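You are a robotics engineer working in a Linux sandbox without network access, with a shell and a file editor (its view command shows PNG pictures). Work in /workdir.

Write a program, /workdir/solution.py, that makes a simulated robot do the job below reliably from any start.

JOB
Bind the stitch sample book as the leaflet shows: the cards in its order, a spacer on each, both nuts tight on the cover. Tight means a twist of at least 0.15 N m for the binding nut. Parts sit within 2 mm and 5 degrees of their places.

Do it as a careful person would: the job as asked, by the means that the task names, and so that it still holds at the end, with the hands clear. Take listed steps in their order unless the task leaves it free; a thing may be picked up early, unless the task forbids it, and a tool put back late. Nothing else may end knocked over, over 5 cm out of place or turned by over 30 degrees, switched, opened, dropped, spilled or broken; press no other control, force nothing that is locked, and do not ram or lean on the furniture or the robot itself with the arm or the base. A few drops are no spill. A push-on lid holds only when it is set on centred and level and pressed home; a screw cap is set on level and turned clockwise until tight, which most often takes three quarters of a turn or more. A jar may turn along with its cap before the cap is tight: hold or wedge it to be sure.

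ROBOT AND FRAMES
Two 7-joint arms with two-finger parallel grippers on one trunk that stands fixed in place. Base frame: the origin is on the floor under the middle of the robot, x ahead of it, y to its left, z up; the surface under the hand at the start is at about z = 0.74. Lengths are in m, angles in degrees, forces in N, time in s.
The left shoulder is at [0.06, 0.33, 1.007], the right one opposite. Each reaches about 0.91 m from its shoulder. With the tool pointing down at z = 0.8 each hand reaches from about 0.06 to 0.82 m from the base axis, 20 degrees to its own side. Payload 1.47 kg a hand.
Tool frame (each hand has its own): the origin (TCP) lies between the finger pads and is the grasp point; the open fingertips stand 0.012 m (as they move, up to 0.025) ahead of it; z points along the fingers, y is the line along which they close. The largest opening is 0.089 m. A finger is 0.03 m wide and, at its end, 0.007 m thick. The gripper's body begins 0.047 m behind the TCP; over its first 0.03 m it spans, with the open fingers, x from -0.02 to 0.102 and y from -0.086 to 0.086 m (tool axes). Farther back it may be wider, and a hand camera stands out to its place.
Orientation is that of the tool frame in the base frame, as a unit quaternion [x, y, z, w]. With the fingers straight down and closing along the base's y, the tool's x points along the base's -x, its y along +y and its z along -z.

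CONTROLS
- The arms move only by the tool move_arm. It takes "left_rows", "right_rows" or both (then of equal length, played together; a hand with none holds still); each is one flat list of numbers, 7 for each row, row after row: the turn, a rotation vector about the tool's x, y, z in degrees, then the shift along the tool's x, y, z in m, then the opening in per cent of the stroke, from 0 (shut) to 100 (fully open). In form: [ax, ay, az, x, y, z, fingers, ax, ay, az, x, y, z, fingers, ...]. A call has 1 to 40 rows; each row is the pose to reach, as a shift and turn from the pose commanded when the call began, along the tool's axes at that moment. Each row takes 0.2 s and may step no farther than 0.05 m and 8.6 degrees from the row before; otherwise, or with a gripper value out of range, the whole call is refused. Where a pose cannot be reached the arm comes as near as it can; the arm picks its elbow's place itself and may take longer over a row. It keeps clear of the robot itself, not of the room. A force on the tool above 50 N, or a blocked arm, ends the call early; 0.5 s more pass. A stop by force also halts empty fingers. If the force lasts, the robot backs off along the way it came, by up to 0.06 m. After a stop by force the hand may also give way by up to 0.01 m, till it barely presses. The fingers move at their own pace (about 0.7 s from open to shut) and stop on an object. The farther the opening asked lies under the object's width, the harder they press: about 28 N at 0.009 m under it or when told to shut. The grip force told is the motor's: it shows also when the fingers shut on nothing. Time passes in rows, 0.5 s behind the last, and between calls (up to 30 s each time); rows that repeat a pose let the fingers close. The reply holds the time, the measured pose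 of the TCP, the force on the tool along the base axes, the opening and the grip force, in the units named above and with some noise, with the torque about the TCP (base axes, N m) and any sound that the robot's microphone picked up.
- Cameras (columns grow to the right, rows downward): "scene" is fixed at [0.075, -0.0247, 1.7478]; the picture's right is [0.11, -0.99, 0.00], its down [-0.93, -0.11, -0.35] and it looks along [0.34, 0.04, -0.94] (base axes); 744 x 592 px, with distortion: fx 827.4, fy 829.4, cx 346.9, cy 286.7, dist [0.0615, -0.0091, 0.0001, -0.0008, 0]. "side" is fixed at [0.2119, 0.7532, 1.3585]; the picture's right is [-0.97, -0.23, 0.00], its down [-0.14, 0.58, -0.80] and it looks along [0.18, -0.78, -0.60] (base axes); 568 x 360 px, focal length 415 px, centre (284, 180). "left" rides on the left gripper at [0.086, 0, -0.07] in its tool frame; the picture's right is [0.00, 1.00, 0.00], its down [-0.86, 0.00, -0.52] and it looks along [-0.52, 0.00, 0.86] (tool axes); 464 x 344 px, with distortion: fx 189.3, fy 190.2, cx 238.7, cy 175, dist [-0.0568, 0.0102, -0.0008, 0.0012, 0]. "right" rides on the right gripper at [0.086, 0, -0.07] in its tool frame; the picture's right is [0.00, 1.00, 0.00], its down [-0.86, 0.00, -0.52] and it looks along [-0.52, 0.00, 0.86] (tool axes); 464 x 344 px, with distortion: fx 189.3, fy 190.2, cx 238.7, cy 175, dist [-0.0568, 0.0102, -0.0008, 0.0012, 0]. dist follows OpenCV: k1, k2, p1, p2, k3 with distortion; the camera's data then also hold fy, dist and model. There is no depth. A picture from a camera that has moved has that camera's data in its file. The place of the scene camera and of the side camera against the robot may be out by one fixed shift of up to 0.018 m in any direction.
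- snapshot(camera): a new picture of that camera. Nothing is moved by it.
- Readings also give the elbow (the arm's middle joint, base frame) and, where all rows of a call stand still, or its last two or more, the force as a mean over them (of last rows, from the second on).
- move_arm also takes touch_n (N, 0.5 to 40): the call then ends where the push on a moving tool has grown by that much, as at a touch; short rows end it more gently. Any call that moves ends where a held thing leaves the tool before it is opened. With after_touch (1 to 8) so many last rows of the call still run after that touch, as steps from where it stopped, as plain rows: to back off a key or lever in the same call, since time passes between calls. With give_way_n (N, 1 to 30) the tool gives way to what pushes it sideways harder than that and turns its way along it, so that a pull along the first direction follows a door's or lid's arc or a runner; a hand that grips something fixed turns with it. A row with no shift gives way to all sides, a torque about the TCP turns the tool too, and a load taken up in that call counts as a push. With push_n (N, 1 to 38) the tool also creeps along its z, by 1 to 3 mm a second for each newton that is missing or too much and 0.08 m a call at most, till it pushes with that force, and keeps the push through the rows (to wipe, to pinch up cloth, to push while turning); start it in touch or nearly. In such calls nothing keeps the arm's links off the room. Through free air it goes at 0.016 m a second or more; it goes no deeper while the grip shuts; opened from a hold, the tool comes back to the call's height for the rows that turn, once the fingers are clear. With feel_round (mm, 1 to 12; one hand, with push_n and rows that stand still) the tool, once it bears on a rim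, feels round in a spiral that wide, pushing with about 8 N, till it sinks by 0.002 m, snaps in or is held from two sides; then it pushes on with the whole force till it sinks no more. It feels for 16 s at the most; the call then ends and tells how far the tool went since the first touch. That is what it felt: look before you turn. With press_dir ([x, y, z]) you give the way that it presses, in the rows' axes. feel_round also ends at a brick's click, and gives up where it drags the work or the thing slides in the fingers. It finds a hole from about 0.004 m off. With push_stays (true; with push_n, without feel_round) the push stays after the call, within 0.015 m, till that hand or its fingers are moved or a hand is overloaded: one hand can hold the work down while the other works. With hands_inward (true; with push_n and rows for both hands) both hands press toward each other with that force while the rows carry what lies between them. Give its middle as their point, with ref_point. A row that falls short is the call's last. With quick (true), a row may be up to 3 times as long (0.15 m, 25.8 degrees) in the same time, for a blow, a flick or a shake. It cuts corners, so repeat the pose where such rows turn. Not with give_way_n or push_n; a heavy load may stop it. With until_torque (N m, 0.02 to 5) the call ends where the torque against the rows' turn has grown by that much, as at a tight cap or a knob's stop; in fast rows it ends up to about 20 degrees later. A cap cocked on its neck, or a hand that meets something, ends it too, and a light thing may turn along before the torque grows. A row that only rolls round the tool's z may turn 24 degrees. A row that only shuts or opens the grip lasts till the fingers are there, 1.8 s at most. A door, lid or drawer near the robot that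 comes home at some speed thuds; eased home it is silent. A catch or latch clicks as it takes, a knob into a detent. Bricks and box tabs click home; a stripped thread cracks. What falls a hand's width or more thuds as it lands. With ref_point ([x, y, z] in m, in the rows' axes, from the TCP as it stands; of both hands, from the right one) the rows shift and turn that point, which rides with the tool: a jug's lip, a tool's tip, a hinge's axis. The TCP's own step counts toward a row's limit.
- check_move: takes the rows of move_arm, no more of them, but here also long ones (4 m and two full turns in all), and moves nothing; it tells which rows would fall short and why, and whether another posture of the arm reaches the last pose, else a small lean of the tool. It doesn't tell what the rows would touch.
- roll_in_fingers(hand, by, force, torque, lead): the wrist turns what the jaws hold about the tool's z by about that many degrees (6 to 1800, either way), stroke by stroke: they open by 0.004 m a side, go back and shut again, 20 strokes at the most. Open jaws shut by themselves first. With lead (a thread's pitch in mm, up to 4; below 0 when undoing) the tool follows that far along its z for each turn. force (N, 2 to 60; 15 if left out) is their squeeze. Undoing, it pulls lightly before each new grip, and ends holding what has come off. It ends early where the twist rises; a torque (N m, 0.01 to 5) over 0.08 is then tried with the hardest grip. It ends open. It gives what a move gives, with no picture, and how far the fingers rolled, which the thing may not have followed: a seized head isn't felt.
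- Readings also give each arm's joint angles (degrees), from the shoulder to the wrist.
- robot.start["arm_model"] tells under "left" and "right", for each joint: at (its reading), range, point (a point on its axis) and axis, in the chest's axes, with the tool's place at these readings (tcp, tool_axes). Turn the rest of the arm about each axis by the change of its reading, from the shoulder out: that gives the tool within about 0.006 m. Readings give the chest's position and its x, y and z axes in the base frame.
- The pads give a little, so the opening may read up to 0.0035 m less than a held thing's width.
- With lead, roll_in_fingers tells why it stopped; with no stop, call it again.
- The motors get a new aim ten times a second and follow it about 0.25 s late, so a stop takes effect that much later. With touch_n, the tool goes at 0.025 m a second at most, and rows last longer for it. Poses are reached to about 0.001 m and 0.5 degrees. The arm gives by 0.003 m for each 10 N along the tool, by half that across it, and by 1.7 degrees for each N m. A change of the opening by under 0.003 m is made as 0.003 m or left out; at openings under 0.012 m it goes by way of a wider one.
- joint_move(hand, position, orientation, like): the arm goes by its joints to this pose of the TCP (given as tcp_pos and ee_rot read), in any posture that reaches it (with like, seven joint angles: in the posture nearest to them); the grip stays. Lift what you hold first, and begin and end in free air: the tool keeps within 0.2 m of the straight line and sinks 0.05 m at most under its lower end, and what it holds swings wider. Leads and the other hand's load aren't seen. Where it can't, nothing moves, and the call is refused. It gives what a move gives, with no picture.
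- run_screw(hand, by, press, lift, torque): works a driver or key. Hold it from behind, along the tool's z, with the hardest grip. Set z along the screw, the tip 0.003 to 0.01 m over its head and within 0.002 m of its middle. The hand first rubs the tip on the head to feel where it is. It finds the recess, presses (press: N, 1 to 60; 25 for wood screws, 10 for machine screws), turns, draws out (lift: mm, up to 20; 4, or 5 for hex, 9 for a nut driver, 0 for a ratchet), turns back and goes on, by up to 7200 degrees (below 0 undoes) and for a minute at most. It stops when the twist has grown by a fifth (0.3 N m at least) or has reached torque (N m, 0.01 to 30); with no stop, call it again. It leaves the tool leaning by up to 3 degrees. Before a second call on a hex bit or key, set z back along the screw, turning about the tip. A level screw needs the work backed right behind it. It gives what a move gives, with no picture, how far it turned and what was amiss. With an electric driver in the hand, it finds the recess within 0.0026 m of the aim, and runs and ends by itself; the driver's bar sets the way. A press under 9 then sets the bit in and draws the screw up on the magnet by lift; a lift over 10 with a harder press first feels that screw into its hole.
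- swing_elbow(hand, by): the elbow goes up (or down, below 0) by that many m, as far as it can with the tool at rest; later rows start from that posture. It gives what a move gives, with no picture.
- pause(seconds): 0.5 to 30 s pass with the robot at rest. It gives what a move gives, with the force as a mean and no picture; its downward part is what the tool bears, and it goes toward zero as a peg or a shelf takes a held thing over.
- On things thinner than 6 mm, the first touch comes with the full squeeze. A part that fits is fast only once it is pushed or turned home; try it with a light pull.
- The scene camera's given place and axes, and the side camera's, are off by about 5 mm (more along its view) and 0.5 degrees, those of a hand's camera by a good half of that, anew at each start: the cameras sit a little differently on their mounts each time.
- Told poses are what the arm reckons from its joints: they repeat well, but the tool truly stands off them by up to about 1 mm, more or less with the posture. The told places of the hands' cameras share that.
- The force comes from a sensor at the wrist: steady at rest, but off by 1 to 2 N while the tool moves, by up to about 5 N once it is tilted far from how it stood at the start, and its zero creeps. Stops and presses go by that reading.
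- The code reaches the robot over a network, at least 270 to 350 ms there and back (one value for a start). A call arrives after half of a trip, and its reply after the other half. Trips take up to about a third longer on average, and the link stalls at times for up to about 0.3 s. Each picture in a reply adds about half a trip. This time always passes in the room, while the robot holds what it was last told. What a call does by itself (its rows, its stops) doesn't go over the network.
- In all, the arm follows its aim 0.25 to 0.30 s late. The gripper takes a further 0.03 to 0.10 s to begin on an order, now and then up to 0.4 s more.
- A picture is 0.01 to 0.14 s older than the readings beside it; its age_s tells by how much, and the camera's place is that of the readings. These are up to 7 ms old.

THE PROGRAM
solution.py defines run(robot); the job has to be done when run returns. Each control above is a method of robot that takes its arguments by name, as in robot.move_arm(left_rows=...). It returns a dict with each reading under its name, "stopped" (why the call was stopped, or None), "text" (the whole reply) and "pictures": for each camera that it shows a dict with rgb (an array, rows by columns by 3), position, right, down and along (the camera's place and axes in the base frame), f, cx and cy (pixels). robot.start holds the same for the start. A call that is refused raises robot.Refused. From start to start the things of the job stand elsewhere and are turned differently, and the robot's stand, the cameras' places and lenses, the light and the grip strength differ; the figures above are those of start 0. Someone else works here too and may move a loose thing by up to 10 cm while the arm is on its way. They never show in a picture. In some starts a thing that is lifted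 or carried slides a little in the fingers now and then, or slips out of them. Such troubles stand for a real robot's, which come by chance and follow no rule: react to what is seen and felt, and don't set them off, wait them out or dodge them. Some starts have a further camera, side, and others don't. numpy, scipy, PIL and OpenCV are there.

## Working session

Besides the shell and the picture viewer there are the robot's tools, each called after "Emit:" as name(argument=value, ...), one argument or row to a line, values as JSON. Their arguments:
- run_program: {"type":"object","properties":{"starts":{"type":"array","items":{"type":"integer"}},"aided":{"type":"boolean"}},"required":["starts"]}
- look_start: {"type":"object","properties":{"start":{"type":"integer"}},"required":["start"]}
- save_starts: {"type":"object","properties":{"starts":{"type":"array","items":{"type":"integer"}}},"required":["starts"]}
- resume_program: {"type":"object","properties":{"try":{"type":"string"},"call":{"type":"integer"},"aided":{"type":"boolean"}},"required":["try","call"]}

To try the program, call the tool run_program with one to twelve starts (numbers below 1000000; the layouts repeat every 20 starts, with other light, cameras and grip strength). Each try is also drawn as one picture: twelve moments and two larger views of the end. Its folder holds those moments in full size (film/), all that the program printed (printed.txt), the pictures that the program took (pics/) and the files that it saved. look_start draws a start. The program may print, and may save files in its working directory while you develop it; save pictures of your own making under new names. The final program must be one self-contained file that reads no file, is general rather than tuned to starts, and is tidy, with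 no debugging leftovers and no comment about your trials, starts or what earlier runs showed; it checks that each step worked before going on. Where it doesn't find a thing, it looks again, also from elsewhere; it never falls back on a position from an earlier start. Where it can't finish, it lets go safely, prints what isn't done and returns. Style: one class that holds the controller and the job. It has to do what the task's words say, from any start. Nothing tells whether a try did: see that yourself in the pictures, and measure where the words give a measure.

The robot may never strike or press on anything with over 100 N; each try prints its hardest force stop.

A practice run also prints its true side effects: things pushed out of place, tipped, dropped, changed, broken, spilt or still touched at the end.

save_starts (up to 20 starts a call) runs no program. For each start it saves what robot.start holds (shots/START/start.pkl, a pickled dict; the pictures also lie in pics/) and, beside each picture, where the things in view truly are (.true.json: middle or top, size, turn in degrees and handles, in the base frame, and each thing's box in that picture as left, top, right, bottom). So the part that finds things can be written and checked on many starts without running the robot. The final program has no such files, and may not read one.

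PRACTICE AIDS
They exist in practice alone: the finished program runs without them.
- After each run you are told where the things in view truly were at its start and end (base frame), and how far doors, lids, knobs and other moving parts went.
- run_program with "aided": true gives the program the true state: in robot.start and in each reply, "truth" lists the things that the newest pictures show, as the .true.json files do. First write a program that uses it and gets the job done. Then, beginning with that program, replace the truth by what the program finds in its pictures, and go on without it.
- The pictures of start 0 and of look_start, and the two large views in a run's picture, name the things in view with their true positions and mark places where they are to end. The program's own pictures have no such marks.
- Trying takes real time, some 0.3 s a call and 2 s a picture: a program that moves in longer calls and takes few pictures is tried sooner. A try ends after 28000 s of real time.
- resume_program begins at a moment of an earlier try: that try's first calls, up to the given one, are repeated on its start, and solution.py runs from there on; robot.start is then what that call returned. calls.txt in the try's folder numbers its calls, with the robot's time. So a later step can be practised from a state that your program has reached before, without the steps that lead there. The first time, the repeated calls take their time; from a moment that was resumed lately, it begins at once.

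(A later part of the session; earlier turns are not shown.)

```bash
cd /workdir; ls; wc -l src/*.py; cat build.sh; cat src/a_vision.py
```

```text
__pycache__
build.sh
dev
exp
pics
runs
shots
solution.py
src
src_v1
start0
v
  428 src/a_vision.py
  227 src/b_find.py
  751 src/c_job.py
   88 src/z_dev.py
 1494 total
#!/bin/bash
# usage: build.sh clean | build.sh dev [stop stage]
cd /workdir
if [ "$1" = clean ]; then cat src/a_vision.py src/b_find.py src/c_job.py | grep -v '# DEV$' > solution.py
else cat src/a_vision.py src/b_find.py src/c_job.py src/z_dev.py > solution.py; echo "STOP_AT = '$2'" >> solution.py; fi
python3 -m py_compile solution.py && wc -l solution.py
"""Binds the stitch sample book: cards and spacers onto the posts, then the cover and two nuts.

Poses are 4x4 matrices. A part's frame lies in the middle of its top face, with x along its
length and y toward its holes. The book's frame is that of the back cover.
"""
import itertools
from types import SimpleNamespace

import cv2
import numpy as np
from scipy.optimize import linear_sum_assignment
from scipy.spatial.transform import Rotation

MM = 0.001
DEG = np.pi / 180

TABLE_GUESS = 0.74          # the table's height, until a finger has felt the back cover
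BOARD_DEPTH = 0.003         # the board's top lies this far under the back cover's top
TABLE_DEPTH = 0.009         # and the table this far
POST_HEIGHT = 0.041         # the posts' tips stand this far over it
PILOT = 0.003               # the unthreaded length at a post's tip
PITCH = 0.0008
SAMPLES = 5
TIGHT = 0.26                # N m; the job asks for 0.15 at least
STROKE = 0.0888             # the fingers' full opening


# ---------------------------------------------------------------- poses

def frame(rotation=np.eye(3), position=(0, 0, 0)):
    pose = np.eye(4)
    pose[:3, :3], pose[:3, 3] = rotation, position
    return pose


def shift(x=0.0, y=0.0, z=0.0):
    return frame(position=(x, y, z))


def turn(axis, degrees):
    return frame(Rotation.from_euler(axis, degrees, degrees=True).as_matrix())


def twist(vector):
    """The pose of a shift (m) and a rotation vector (rad)."""
    return frame(Rotation.from_rotvec(vector[3:6]).as_matrix(), vector[:3])


def untwist(pose):
    return np.concatenate([pose[:3, 3], Rotation.from_matrix(pose[:3, :3]).as_rotvec()])


def inverse(pose):
    return np.linalg.inv(pose)


def carried(pose, points):
    return np.asarray(points) @ pose[:3, :3].T + pose[:3, 3]


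def yaw_of(pose):
    return np.arctan2(pose[1, 0], pose[0, 0]) / DEG


def tilt_of(pose):
    return np.arccos(min(1.0, abs(pose[2, 2]))) / DEG


def levelled(pose):
    return shift(*pose[:3, 3]) @ turn('z', yaw_of(pose))


def headed(pose, direction):
    """The pose turned about its own z until its x lies as near as it can to a direction."""
    x, y, _ = direction @ pose[:3, :3]
    return pose @ turn('z', np.arctan2(y, x) / DEG)


def at_height(pose, z):
    return shift(z=z - pose[2, 3]) @ pose


def wrapped(degrees):
    return (degrees + 180) % 360 - 180


def apart(first, second):
    """The level distance between two poses."""
    return float(np.linalg.norm(first[:2, 3] - second[:2, 3]))


def changed(poses, changes):
    """Poses after shifts (mm) and turns (degrees) along their own axes, a row of six numbers each."""
    moves = np.tile(np.eye(4), (len(changes), 1, 1))
    moves[:, :3, :3] = Rotation.from_rotvec(changes[:, 3:] * DEG).as_matrix()
    moves[:, :3, 3] = changes[:, :3] * MM
    return poses @ moves


def variations(pose, x=(0,), y=(0,), z=(0,), roll=(0,), pitch=(0,), yaw=(0,)):
    """The pose with every mix of these changes."""
    return changed(pose, np.array(list(itertools.product(x, y, z, roll, pitch, yaw)), float))


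def steps(limit, step):
    count = int(round(limit / step))
    return np.arange(-count, count + 1) * step


def box(xs, ys, zs):
    return np.array(list(itertools.product(xs, ys, zs)), float)


# ---------------------------------------------------------------- shapes
# Measures are given in mm. An edge point is a row of six numbers: its place, and the
# direction that leads off its face.

def segment(start, end, outward, z=0.0, spacing=3.0):
    start, end = np.array(start, float), np.array(end, float)
    length = np.linalg.norm(end - start)
    along = np.linspace(2, length - 2, max(2, int(length / spacing))) / length
    return np.array([[*(start + share * (end - start)) * MM, z * MM, *outward, 0] for share in along])


def outline(x0, x1, y0, y1, z=0.0, spacing=3.0):
    return np.vstack([segment((x0, y0), (x1, y0), (0, -1), z, spacing),
                      segment((x0, y1), (x1, y1), (0, 1), z, spacing),
                      segment((x0, y0), (x0, y1), (-1, 0), z, spacing / 2),
                      segment((x1, y0), (x1, y1), (1, 0), z, spacing / 2)])


def ring(x, y, radius, count=16, hole=True):
    angles = np.arange(count) * 2 * np.pi / count
    spokes = np.column_stack([np.cos(angles), np.sin(angles), np.zeros(count)])
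    return np.hstack([((x, y, 0) + radius * spokes) * MM, -spokes if hole else spokes])


def patch(xs, ys, z=0.0):
    return box(xs, ys, [z]) * MM


def mirrored(edges):
    return np.vstack([edges * (sx, sy, 1, sx, sy, 1) for sx in (1, -1) for sy in (1, -1)])


def make_shape(name, size, edges, spine=0, face=None, white=None, colour=None):
    """spine: where along y the holes lie. face, white: points of its own colour and of its label. colour: its tint."""
    length, width, height = np.array(size) * MM
    return SimpleNamespace(name=name, length=length, width=width, height=height, edges=np.vstack(edges),
                           spine=spine * MM, face=face, white=white, colour=colour)


TAN = np.array([0.15, 0.28])    # a spacer's tint
HOLES = [ring(-50, 20, 3), ring(50, 20, 3)]
CARD = make_shape('card', (150, 56, 3), [outline(-75, 75, -28, 28), outline(-66, 66, -23, 7, 2.8), *HOLES], 20,
                  face=patch(steps(40, 8), (15, 19, 23)), white=patch((-62, -60, 60, 62), steps(9, 3) - 8, 2.8))
COVER = make_shape('front cover', (150, 56, 3), [outline(-75, 75, -28, 28), outline(-50, 50, -20, 2, 0.2), *HOLES], 20,
                   face=patch(steps(40, 8), (10, 16, 22)), white=patch(steps(45, 9), (-17, -1)))
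SPACER = make_shape('spacer', (150, 16, 3), [outline(-75, 75, -8, 8), ring(-50, 0, 3), ring(50, 0, 3)],
                    face=patch((-66, -60, -36, -24, -12, 0, 12, 24, 36, 60, 66), (-3, 0, 3)), colour=TAN)
NUT_RIM, NUT_HOLE = ring(0, 0, 12, 36, hole=False), ring(0, 0, 2.3)
NUT = make_shape('nut', (24, 24, 13), [NUT_RIM, NUT_HOLE])
NUT_PROFILE = np.array([(11.7, -0.3), (11.9, -7.5), (6.3, -13)]) * MM     # radius and height of its outer corners
KNOB = shift(z=-0.004)      # the middle of its knurled part
NUT_SHADES = np.array([(0.4, 0.4, -1.6)] * len(NUT_RIM) + [(0.8, 0.8, 0)] * len(NUT_HOLE))    # what falls off at each edge
JIG = make_shape('jig', (170, 76, 3), [mirrored(np.vstack([
    segment((85, 17), (85, 38), (1, 0), 0, 1.5), segment((64, 38), (85, 38), (0, 1), 0, 1.5)]))])
BACK = make_shape('back cover', (154, 60, 3),
                  [segment((-62, side * 30), (62, side * 30), (0, side)) for side in (1, -1)]
                  + [segment((side * 77, -15), (side * 77, 15), (side, 0), 0, 1.5) for side in (1, -1)] + [JIG.edges], 20,
                  face=patch(steps(64, 8), (-12, -4, 4, 12)))
LEAFLET = make_shape('leaflet', (420, 306, 0), [outline(-210, 210, 0, 306, 0, 16), outline(16, 186, 12, 79, 0, 8),
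                                                outline(46, 157, 23, 48, 0, 8)])
LEAFLET_SLOPE = turn('x', 60)
PLATE_SKETCH = outline(-75.5, 75.5, -28.5, 28.5, 0, 8)
STRIP_SKETCH = np.vstack([outline(-75, 75, -8, 8, 0, 8), ring(-50, 0, 3, 4), ring(50, 0, 3, 4)])


def body(shape, pose, margin=0.0, depth=None):
    x, y = shape.length / 2 + margin, shape.width / 2 + margin
    return carried(pose, box((-x, x), (-y, y), (0, -(shape.height if depth is None else depth))))


def fingertip(gap):
    """How far the fingertips stand ahead of the TCP at an opening."""
    return float(np.sqrt(0.0564 ** 2 - (gap / 2 - 0.0087) ** 2) - 0.0314)


# ---------------------------------------------------------------- pictures

def make_view(picture):
    axes = Rotation.from_matrix(np.column_stack([picture['right'], picture['down'], picture['along']]))
    rgb = np.asarray(picture['rgb'], np.float32)
    free = np.zeros(rgb.shape[:2], np.uint8)
    free[4:-4, 4:-4] = 1
    return SimpleNamespace(
        rgb=rgb, free=free, camera=frame(axes.as_matrix(), picture['position']), maps={},
        focal=np.array([picture['f'], picture.get('fy', picture['f'])]),
        centre=np.array([picture['cx'], picture['cy']]), distortion=np.array(picture.get('dist', np.zeros(5))))


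def project(view, points, camera=None):
    camera = view.camera if camera is None else camera
    local = (np.asarray(points) - camera[:3, 3]) @ camera[:3, :3]
    depth = np.maximum(local[..., 2], 0.002)
    x, y = np.clip(local[..., 0] / depth, -2, 2), np.clip(local[..., 1] / depth, -2, 2)
    k1, k2, p1, p2, k3 = view.distortion
    r = x * x + y * y
    gain = 1 + r * (k1 + r * (k2 + r * k3))
    bent = [x * gain + 2 * p1 * x * y + p2 * (r + 2 * x * x), y * gain + p1 * (r + 2 * y * y) + 2 * p2 * x * y]
    return np.stack(bent, -1) * view.focal + view.centre


def sharpness(view, pose):
    """Pixels per mm at a place."""
    return view.focal[0] * MM / np.linalg.norm(pose[:3, 3] - view.camera[:3, 3])


def slid(view, pose, z):
    """The pose moved along the line of sight to another height."""
    sight = pose[:3, 3] - view.camera[:3, 3]
    return shift(*sight * (z - pose[2, 3]) / sight[2]) @ pose


def sample(image, pixels, method=cv2.INTER_CUBIC):
    flat = pixels.reshape(len(pixels), -1, 2).astype(np.float32)
    values = cv2.remap(image, flat, None, method, borderMode=cv2.BORDER_CONSTANT)
    return values.reshape(pixels.shape[:-1] + image.shape[2:])


def visible(view, pixels):
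    return sample(view.free, pixels, cv2.INTER_NEAREST) > 0


def without(view, *bodies):
    """The view with all that lies behind these convex bodies marked as not to be looked at."""
    free = view.free.copy()
    for corners in bodies:
        ahead = corners[(corners - view.camera[:3, 3]) @ view.camera[:3, 2] > 0.01]
        if len(ahead) > 2:
            hull = cv2.convexHull(np.round(project(view, ahead)).astype(np.int32))
            cv2.fillConvexPoly(free, hull, 0)
            cv2.polylines(free, [hull], True, 0, 3)
    return SimpleNamespace(**{**vars(view), 'free': free, 'maps': {}})


def gripper_bodies(tool, gap):
    inner, tip, wide = gap / 2, fingertip(gap), (-0.016, 0.016)
    finger = [box(wide, (inner, inner + 0.007), (tip - 0.06, tip)),
              box(wide, (inner, inner + 0.014), (tip - 0.06, tip - 0.018)),
              np.vstack([box(wide, (inner + 0.002, inner + 0.028), (tip - 0.06, tip - 0.04)),
                         box(wide, (0.008, 0.075), (-0.07,))])]
    palm = box((-0.03, 0.03), (-0.05, 0.05), (-0.08, -0.059))
    return [carried(tool, corners) for corners in [palm, *finger, *(part * (1, -1, 1) for part in finger)]]


def colour_at(view, points):
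    """The median log colour at these points, or None where too few of them show."""
    pixels = project(view, points)
    pixels = pixels[visible(view, pixels)]
    if len(pixels) < 4:
        return None
    return np.log(np.maximum(np.median(sample(view.rgb, pixels), 0), 0) + 4)


def tint(log_colour):
    """Red against green and yellow against blue, whatever the brightness."""
    red, green, blue = np.moveaxis(log_colour, -1, 0)
    return np.stack([(red - green) / 2 ** 0.5, (red + green - 2 * blue) / 6 ** 0.5], -1)


def rectify(view, plane, xs, ys):
    """The picture laid onto a plane's grid (rows follow ys), and where it shows anything."""
    grid = np.stack(np.meshgrid(xs, ys, [0.0]), -1)[:, :, 0]
    pixels = project(view, carried(plane, grid))
    return np.maximum(sample(view.rgb, pixels, cv2.INTER_LINEAR), 0), visible(view, pixels)


# ---------------------------------------------------------------- fitting shapes to edges

def edge_maps(rgb, free, spread, colour=None):
    """For each of sixteen directions, how clearly (0 to 1) the colour changes across it nearby.
    Where a tint is given, only those edges count that lead off something of that tint."""
    smooth = cv2.GaussianBlur(np.log(rgb + 25), (0, 0), 0.9)
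    gx, gy = (cv2.Sobel(smooth, cv2.CV_32F, *order, scale=0.125) for order in ((1, 0), (0, 1)))
    xx, xy, yy = (gx * gx).sum(2), (gx * gy).sum(2), (gy * gy).sum(2)
    ways = [(np.cos(angle), np.sin(angle)) for angle in np.arange(16) * np.pi / 8]
    across = [np.sqrt(np.maximum(xx * c * c + 2 * xy * c * s + yy * s * s, 0)) for c, s in ways[:8]]
    free = cv2.erode(free.astype(np.uint8), np.ones((5, 5), np.uint8))
    if colour is not None:
        off = np.linalg.norm(tint(np.log(cv2.GaussianBlur(rgb, (0, 0), 0.7) + 4)) - colour, axis=-1)
        alike = np.clip((0.33 - off) / 0.15, 0, 1).astype(np.float32)
    maps = []
    for k, (c, s) in enumerate(ways[:8 if colour is None else 16]):
        clear = np.maximum(across[k % 8] - 1.5 * across[(k + 4) % 8] - 0.008, 0) * free
        clear = (clear / (clear + 0.025)).astype(np.float32)
        if colour is not None:
            clear *= cv2.warpAffine(alike, np.array([[1, 0, 1.8 * c], [0, 1, 1.8 * s]]), alike.shape[::-1])
        maps.append(cv2.GaussianBlur(cv2.dilate(clear, np.ones((spread, spread), np.uint8)), (0, 0), spread / 4))
    return np.array(maps * (16 // len(maps)))


def direction_bin(directions):
    return np.round(np.arctan2(directions[..., 1], directions[..., 0]) / (np.pi / 8)).astype(int) % 16


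def unit(vectors):
    return vectors / (np.linalg.norm(vectors, axis=-1, keepdims=True) + 1e-12)


def nut_outline(eye):
    """Points on a nut's outline as seen from a place in its frame, the outward and the lengthwise directions."""
    sight = unit(eye - KNOB[:3, 3])
    first = unit(np.cross(sight, (1, 0.01, 0)))
    normals = NUT_RIM[:, 3:4] * first + NUT_RIM[:, 4:5] * np.cross(sight, first)
    level = normals * (1, 1, 0)
    corners = NUT_PROFILE[(np.stack([np.linalg.norm(level, axis=-1), normals[..., 2]], -1) @ NUT_PROFILE.T).argmax(-1)]
    return unit(level) * corners[..., :1] + corners[..., 1:] * (0, 0, 1), normals, np.cross(sight, normals)


def seen_edges(view, shape, edges, poses, camera):
    """Edge points for one pose or a stack of them: in the part's frame, as pixels, and the
    unit direction in the picture that leads off the face. Seen from below, the underside counts."""
    axes = np.swapaxes(poses[..., :3, :3], -1, -2)
    eye = np.swapaxes(axes @ (camera[:3, 3] - poses[..., :3, 3])[..., None], -1, -2)
    points = edges[:, :3] - (eye[..., 2:] < 0) * np.array([0, 0, shape.height])
    normals = np.broadcast_to(edges[:, 3:], points.shape).copy()
    tangents = np.cross((0, 0, 1), normals)
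    if shape is NUT:
        rim = slice(len(NUT_RIM))
        points[..., rim, :], normals[..., rim, :], tangents[..., rim, :] = nut_outline(eye)
    places = points @ axes + poses[..., None, :3, 3]
    pixels = project(view, places, camera)
    across = unit(project(view, places + 1e-4 * tangents @ axes, camera) - pixels)[..., ::-1] * (-1, 1)
    side = ((project(view, places + 1e-4 * normals @ axes, camera) - pixels) * across).sum(-1, keepdims=True)
    return points, pixels, np.where(side < 0, -across, across)


def agreement(views, shape, poses, spread):
    """For each of many poses, how well (0 to 1) the shape's edges agree with the pictures."""
    edges = shape.edges[::max(1, len(shape.edges) // 60)]
    scores = np.zeros(len(poses))
    for view in views:
        key = spread, shape.colour is None
        if key not in view.maps:
            view.maps[key] = edge_maps(view.rgb, view.free, spread, shape.colour)
        for first in range(0, len(poses), 2000):
            _, pixels, across = seen_edges(view, shape, edges, poses[first:first + 2000], view.camera)
            column, row = np.moveaxis(np.clip(np.round(pixels), 0, np.array(view.free.shape[::-1]) - 1).astype(int), -1, 0)
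            hits = view.maps[key][direction_bin(across), row, column].sum(1)
            scores[first:first + 2000] += hits / np.maximum(view.free[row, column].sum(1), 0.6 * len(edges))
    return scores / len(views)


def likeliest(views, shape, poses, count=3, spread=3):
    return poses[np.argsort(-agreement(views, shape, poses, spread))[:count]]


def trace(view, shape, pose, reach, camera):
    """Finds, within reach (pixels) of each visible edge point, the first clear change of colour."""
    points, pixels, across = seen_edges(view, shape, shape.edges, pose, camera)
    eye = carried(inverse(pose), camera[:3, 3])
    edge_on = shape.width / MM * sharpness(view, pose) * abs(eye[2]) < 4.5 * np.hypot(eye[1], eye[2])
    shown = visible(view, pixels - 2 * across) & visible(view, pixels + 2 * across) & (shape is NUT or not edge_on)
    points, pixels, across = points[shown], pixels[shown], across[shown]
    endwise = np.abs(shape.edges[shown, 3]) > 0.7
    if not shown.any():
        return SimpleNamespace(points=points, pixels=pixels, across=across, endwise=endwise, shown=endwise)
    offsets = steps(reach + 1, 0.25)
    along = across[:, ::-1] * (-1, 1)
    comb = offsets[:, None, None] * across[:, None, None] + steps(0.8, 0.8)[:, None] * along[:, None, None]
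    profile = np.maximum(sample(view.rgb, pixels[:, None, None] + comb).mean(2), 0)
    fall = profile[:, :-4] - profile[:, 4:]
    slope = (fall * NUT_SHADES[shown, None]).sum(2) if shape is NUT else np.linalg.norm(fall, axis=2)
    before, middle, after = slope[:, :-2], slope[:, 1:-1], slope[:, 2:]
    peaks = middle * (middle > before) * (middle >= after)
    clear = peaks > np.maximum(0.45 * peaks.max(1), 0.045 * profile.mean((1, 2)))[:, None]
    pick = np.arange(len(points)), clear.argmax(1)
    bend = np.minimum(before[pick] - 2 * middle[pick] + after[pick], -1e-9)
    found = offsets[3:-3][pick[1]] + 0.25 * np.clip(0.5 * (before[pick] - after[pick]) / bend, -1, 1)
    keep = clear.any(1)
    return SimpleNamespace(points=points[keep], pixels=(pixels + found[:, None] * across)[keep],
                           across=across[keep], endwise=endwise[keep], shown=endwise)


def fit(views, shape, pose, slack, mount_slack=(0, 0), reaches=(3, 2, 1.2, 0.8), seeds=None):
    """Fits a shape's pose to its edges in one or more views, and with it a camera's mount if asked.

    slack is how far the pose may be off: x, y, z in mm and roll, pitch, yaw in degrees. Edges are
    sought within each of the reaches (mm) in turn, at first round the seeds, if each view has its
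    own idea of the pose. The result's support is the share of the visible edges that lie where
    the pose puts them, with those along the shape and across it counted alike.
    """
    scale = np.repeat([MM, DEG, MM, DEG], 3) * np.concatenate([slack, np.repeat(mount_slack, 3)])
    loose = np.flatnonzero(scale)

    def poses(values):
        change = np.zeros(12)
        change[loose] = values * scale[loose]
        return pose @ twist(change[:6]), twist(change[6:])

    def misses(values):
        part, mount = poses(values)
        return np.concatenate([((project(view, carried(part, seen.points), view.camera @ mount) - seen.pixels)
                                * seen.across).sum(1) for view, seen in zip(views, traces)])

    values = np.zeros(len(loose))
    for reach in np.maximum(np.array(reaches) * max(sharpness(view, pose) for view in views), 1.5):
        part, mount = poses(values)
        traces = [trace(view, shape, seed, reach, view.camera @ mount)
                  for view, seed in zip(views, seeds or [part] * len(views))]
        errors, seeds = misses(values), None
        slopes = np.column_stack([(misses(values + 1e-3 * way) - errors) / 1e-3 for way in np.eye(len(loose))])
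        change = np.zeros(len(loose))
        for width in reach * np.array([1, 0.5, 0.3, 0.2, 0.2, 0.2]):
            weighted = slopes.T / (1 + ((errors + slopes @ change) / width) ** 2)
            change = -np.linalg.solve(weighted @ slopes + np.eye(len(loose)), weighted @ errors + values)
        values = values + change
    part, mount = poses(values)
    agree = np.concatenate([seen.endwise for seen in traces])[np.abs(misses(values)) < 0.6]
    shown, whole = np.concatenate([seen.shown for seen in traces]), np.abs(shape.edges[:, 3]) > 0.7
    shares = [(agree == kind).sum() / max((shown == kind).sum(), 0.45 * (whole == kind).sum() * len(views))
              for kind in (True, False)]
    return SimpleNamespace(shape=shape, pose=part, mount=mount, support=float(np.sqrt(np.prod(shares))))


def best(fits):
    return max(fits, key=lambda found: found.support, default=None)
```

```bash
cd /workdir; cat src/b_find.py
```

```text
# ---------------------------------------------------------------- finding things

def peaks(score, floor, radius, count):
    """The rows and columns of the highest peaks that stand this many cells apart."""
    highest = cv2.dilate(score, np.ones((2 * radius + 1,) * 2, np.uint8))
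    rows, columns = np.nonzero((score >= highest) & (score > floor))
    order = np.argsort(-score[rows, columns])[:count]
    return zip(rows[order], columns[order])


def askew(first, second):
    """The angle between the lengths of two flat parts."""
    return np.arccos(min(1.0, abs(first[:3, 0] @ second[:3, 0]))) / DEG


def in_line(first, second, across, degrees):
    """Whether two flat parts' poses differ by little more than a shift along their length."""
    x, y, _ = carried(inverse(levelled(first)), second[:3, 3])
    return abs(x) < 0.06 and abs(y) < across and askew(first, second) < degrees


def distinct(fits, same):
    kept = []
    for found in sorted(fits, key=lambda found: -found.support):
        if not any(same(other.pose, found.pose) for other in kept):
            kept.append(found)
    return kept


def sweep(view, shape, centre, radius, count):
    """Level poses round a place, best first, at which the picture shows an outline like the shape's."""
    cell, border, sketch = 0.002, 45, STRIP_SKETCH if shape is SPACER else PLATE_SKETCH
    offsets = steps(radius + shape.length / 2, cell)
    rgb, free = rectify(view, shift(*centre), offsets, offsets)
    maps = np.pad(edge_maps(rgb, free, 3, shape.colour), ((0, 0), (border, border), (border, border)))
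    score, yaws = np.zeros(free.shape, np.float32), np.zeros(free.shape)
    for yaw in range(0, 180, 3):
        corners = np.round(carried(turn('z', yaw), sketch[:, :3])[:, :2] / cell).astype(int) + border
        total = np.zeros_like(score)
        for direction, (column, row) in zip(direction_bin(carried(turn('z', yaw), sketch[:, 3:])), corners):
            total += maps[direction, row:row + len(offsets), column:column + len(offsets)]
        yaws[total > score] = yaw
        score = np.maximum(score, total)
    score *= np.maximum(*np.abs(np.meshgrid(offsets, offsets))) <= radius
    spots = [SimpleNamespace(support=score[row, column],
                             pose=shift(*centre) @ shift(offsets[column], offsets[row]) @ turn('z', yaws[row, column]))
             for row, column in peaks(score / len(sketch), 0.2, 3, 4 * count)]
    return [spot.pose for spot in distinct(spots, lambda *poses: in_line(*poses, 0.005, 7))[:count]]


def shade(view, found):
    """The log colour of a card's or cover's face against its own white, or None."""
    face, white = (colour_at(view, carried(found.pose, points)) for points in (found.shape.face, found.shape.white))
    return None if face is None or white is None else face - white


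def looks_right(view, found):
    """Whether the colours at a flat part's fitted pose suit its shape."""
    face = colour_at(view, carried(found.pose, found.shape.face))
    if face is None:
        return False
    if found.shape is SPACER:
        return np.linalg.norm(tint(face) - TAN) < 0.3
    if found.shape is BACK:
        around = colour_at(view, carried(found.pose, patch(steps(48, 8), (-38, 38))))
        pixels = project(view, carried(found.pose, BACK.face))
        plain = np.log(np.maximum(sample(view.rgb, pixels[visible(view, pixels)]).mean(1), 1)).std() < 0.25
        return around is not None and plain and face[0] < around[0] - 0.25
    against = shade(view, found)
    if against is None:
        return False
    if found.shape is COVER:
        return against.mean() < -0.6 and tint(against).max() < 0
    return against.max() < 0.25 and np.linalg.norm(tint(against)) > 0.2


def tilted_fit(views, shape, pose):
    """Fits a flat part that the first view shows near a level pose, however high and tilted it lies."""
    chance, count = np.random.default_rng(0), 3000
    changes = chance.normal(0, (10, 3, 0, 7, 7, 3), (count, 6))
    changes[::3, 3] = chance.uniform(-1, 1, count // 3) * (90 if shape is SPACER else 50)
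    poses = changed(np.array([slid(views[0], pose, pose[2, 3] + rise * MM) for rise in chance.triangular(-14, -4, 40, count)]),
                    changes)
    if shape is not SPACER:
        poses[::2] = poses[::2] @ turn('z', 180)
    for spread, reach in ((5, 1), (5, 0.7), (3, 0.5), (3, 0.35), (3, 0.2)):
        poses = likeliest(views, shape, poses, 24, spread)
        changes = chance.normal(0, (8, 3, 4, 24 if shape is SPACER else 8, 4, 2), (720, 6))
        poses = np.concatenate([poses, changed(np.tile(poses, (30, 1, 1)), reach * changes)])
    found = best(fit(views, shape, guess, (3, 3, 3, 6, 3, 2)) for guess in likeliest(views, shape, poses, 8)[::7])
    if shape is SPACER and found.pose[2, 2] < 0:
        found.pose = found.pose @ shift(z=-shape.height) @ turn('x', 180)
    return found


def level_fit(view, shape, pose):
    options = [fit([view], shape, pose @ turn('z', half), (3, 3, 4, 0.5, 0.5, 2))
               for half in ((0,) if shape.white is None else (0, 180))]
    return best(option for option in options if looks_right(view, option))


def find_flat(views, shape, centre, radius, count, tilted=False):
    """The flat parts of a shape that lie within a radius of a place, best first; level ones only, unless asked."""
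    fits = []
    for first, view in enumerate(views):
        for pose in sweep(view, shape, centre, radius, count):
            if any(found.support > 0.85 and apart(slid(view, found.pose, centre[2]), pose) < 0.006 for found in fits):
                continue
            found = tilted_fit(views[first:] + views[:first], shape, pose) if tilted else level_fit(view, shape, pose)
            if found and found.support > (0.74 if shape is not BACK and not tilted else 0.6) and looks_right(view, found):
                found.tint = tint(shade(view, found)) if shape is CARD else None
                fits.append(found)
    return distinct(fits, lambda *poses: in_line(*poses, 0.008, 8))


def brass_only(view):
    """The view with brass shown white and all else black."""
    rgb = cv2.GaussianBlur(view.rgb, (0, 0), 0.7)
    glare = np.clip((rgb[..., 0] - 215) / 40, 0, 1)
    brass = np.clip((tint(np.log(rgb + 4))[..., 1] + 0.3 * glare - 0.42) / 0.2, 0, 1) * np.clip(rgb[..., 0] / 25 - 1, 0, 1)
    return SimpleNamespace(**{**vars(view), 'rgb': np.dstack([100 * brass.astype(np.float32)] * 3), 'maps': {}})


def brass_spots(brass, centre, radius, count):
    """Places, best first, where there is a round spot of brass of a nut's size."""
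    cell = 0.0015
    offsets = steps(radius, cell)
    rgb, free = rectify(brass, shift(*centre), offsets, offsets)
    amount, free = rgb[..., 0] / 100, free.astype(np.float32)
    x, y = np.meshgrid(steps(0.024, cell), steps(0.024, cell))
    distance, sector = np.hypot(x, y), np.floor(np.arctan2(y, x) / (np.pi / 4)) % 8

    def mean(mask):
        kernel = mask.astype(np.float32)
        return cv2.filter2D(amount * free, -1, kernel) / np.maximum(cv2.filter2D(free, -1, kernel), 0.6 * mask.sum())

    around = np.sort([mean((distance > 0.018) & (distance < 0.024) & (sector == k)) for k in range(8)], 0)[-3]
    score = (mean(distance < 0.012) - around).astype(np.float32)
    return [shift(*centre) @ shift(offsets[column], offsets[row]) for row, column in peaks(score, 0.25, 8, count)]


def brass_share(brass, pose):
    """How much more brass there is just inside a nut's outline than just outside it (0 to 1)."""
    _, pixels, across = seen_edges(brass, NUT, NUT.edges, pose, brass.camera)
    inside, outside = ((pixels + step * sharpness(brass, pose) * across)[:len(NUT_RIM)] for step in (-3, 3))
    shown = visible(brass, inside) & visible(brass, outside)
    return (sample(brass.rgb, inside) - sample(brass.rgb, outside))[shown, 0].sum() / max(shown.sum(), 12) / 100


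def find_nuts(views, centre, radius, count, rises):
    """The nuts within a radius of a place, best first; rises (mm) are heights to try against the place's."""
    brass, fits = [brass_only(view) for view in views], []
    for first, view in enumerate(brass):
        for spot in brass_spots(view, centre, radius, count):
            if any(apart(slid(view, found.pose @ KNOB, centre[2]), spot) < 0.01 for found in fits):
                continue
            middles = np.concatenate([variations(slid(view, spot, centre[2] + rise * MM), steps(3, 1.5), steps(3, 1.5))
                                      for rise in rises])
            middles = likeliest(brass, NUT, middles @ inverse(KNOB), 40) @ KNOB
            options = []
            for tilts, ways in (((0,), 1), ((20, 42), 12), ((90,), 24), ((180,), 1)):
                guesses = np.concatenate([middles @ turn('z', way * 360 / ways) @ turn('x', tilt) @ inverse(KNOB)
                                          for tilt in tilts for way in range(ways)])
                options += [fit(views, NUT, guess, (2, 2, 2, 8, 8, 0), reaches=(2, 1.5, 1, 0.8))
                            for guess in likeliest(brass, NUT, guesses, 2, 1)]
            found = best(options)
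            found.options = options  # DEV
            found.share = np.mean([brass_share(view, found.pose) for view in brass])  # DEV
            if found.support > 0.3 and np.mean([brass_share(view, found.pose) for view in brass]) > 0.2:
                found.tint = None
                fits.append(found)
    return distinct(fits, lambda *poses: apart(*poses) < 0.015)


def posts_side(views, poses):
    """Above zero where the posts stand on the +y side of the back cover's pose in each view, else below."""
    evidence = 0.0
    for (view, book), side, x in itertools.product(zip(views, poses), (1, -1), (50, -50)):
        post, left, right = (colour_at(view, carried(book, box((x + dx,), (side * 20 + dy,), np.arange(24, 40, 2)) * MM))
                             for dx, dy in ((0, 0), (6, 6), (-6, -6)))
        if post is not None and left is not None and right is not None:
            evidence += side * max(0.0, tint(post)[1] - max(tint(left)[1], tint(right)[1]))
    return evidence


def find_post(view, guess):
    """The pose of a post's tip, seen from straight above against the dark cover, or None."""
    offsets = steps(0.006, 0.00025)
    rgb, free = rectify(view, guess @ shift(z=-PILOT), offsets, offsets)
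    brass = rgb[..., 0] - rgb[..., 2]
    low, high = np.percentile(brass, (30, 97))
    weight = np.clip((brass - low) / (high - low + 1e-6) * 2.5 - 0.5, 0, 1)
    if not free.all() or high - low < 15 or not 8 < weight.sum() * 0.25 ** 2 < 45:
        return None
    return guess @ shift(weight.sum(0) @ offsets / weight.sum(), weight.sum(1) @ offsets / weight.sum())


def find_leaflet(view, foot):
    """Fits the leaflet, which stands on the table somewhere near a pose for the middle of its foot."""
    guesses = variations(foot, steps(240, 8), steps(96, 6), yaw=steps(24, 2)) @ LEAFLET_SLOPE
    fits = []
    for rough in likeliest([view], LEAFLET, guesses, 6, 7):
        near = variations(rough @ inverse(LEAFLET_SLOPE), steps(9, 3), steps(9, 3), steps(6, 3), yaw=steps(2, 1))
        fits.append(fit([view], LEAFLET, likeliest([view], LEAFLET, near @ LEAFLET_SLOPE, 1)[0], (4, 4, 4, 1, 1, 1)))
    return best(fits)


def read_order(view, leaflet, tints):
    """The cards' tints in the order of the leaflet's steps 2 to 6, or None where that isn't plain."""
    strength, counts = np.linalg.norm(tints, axis=1), []
    for step in range(1, SAMPLES + 1):
        left, bottom = -201 + 100.5 * (step % 4), 186 - 89 * (step // 4)
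        rgb, free = rectify(view, leaflet, (left + np.arange(4, 97, 0.7)) * MM, (bottom + np.arange(22, 68, 0.7)) * MM)
        if free.mean() < 0.9:
            return None
        colours = np.log(rgb[free] + 4)
        paper = np.median(colours[colours.sum(1) >= np.percentile(colours.sum(1), 80)], 0)
        seen = tint(colours - paper)
        along = seen @ tints.T / strength
        off_hue = np.arccos(np.clip(along / (np.linalg.norm(seen, axis=1, keepdims=True) + 1e-9), -1, 1)) / DEG
        counts.append((np.clip(along / strength - 0.3, 0, 0.7) ** 2 * np.exp(-(off_hue / 16) ** 2)).sum(0))
    shares = np.array(counts) / (np.sum(counts, 0) + 1e-9)
    panels, cards = linear_sum_assignment(-np.log(shares + 1e-3))
    note('shares', np.round(shares[:, cards], 2).tolist())  # DEV
    return tints[cards] if (shares.argmax(0)[cards] == panels).all() else None
```

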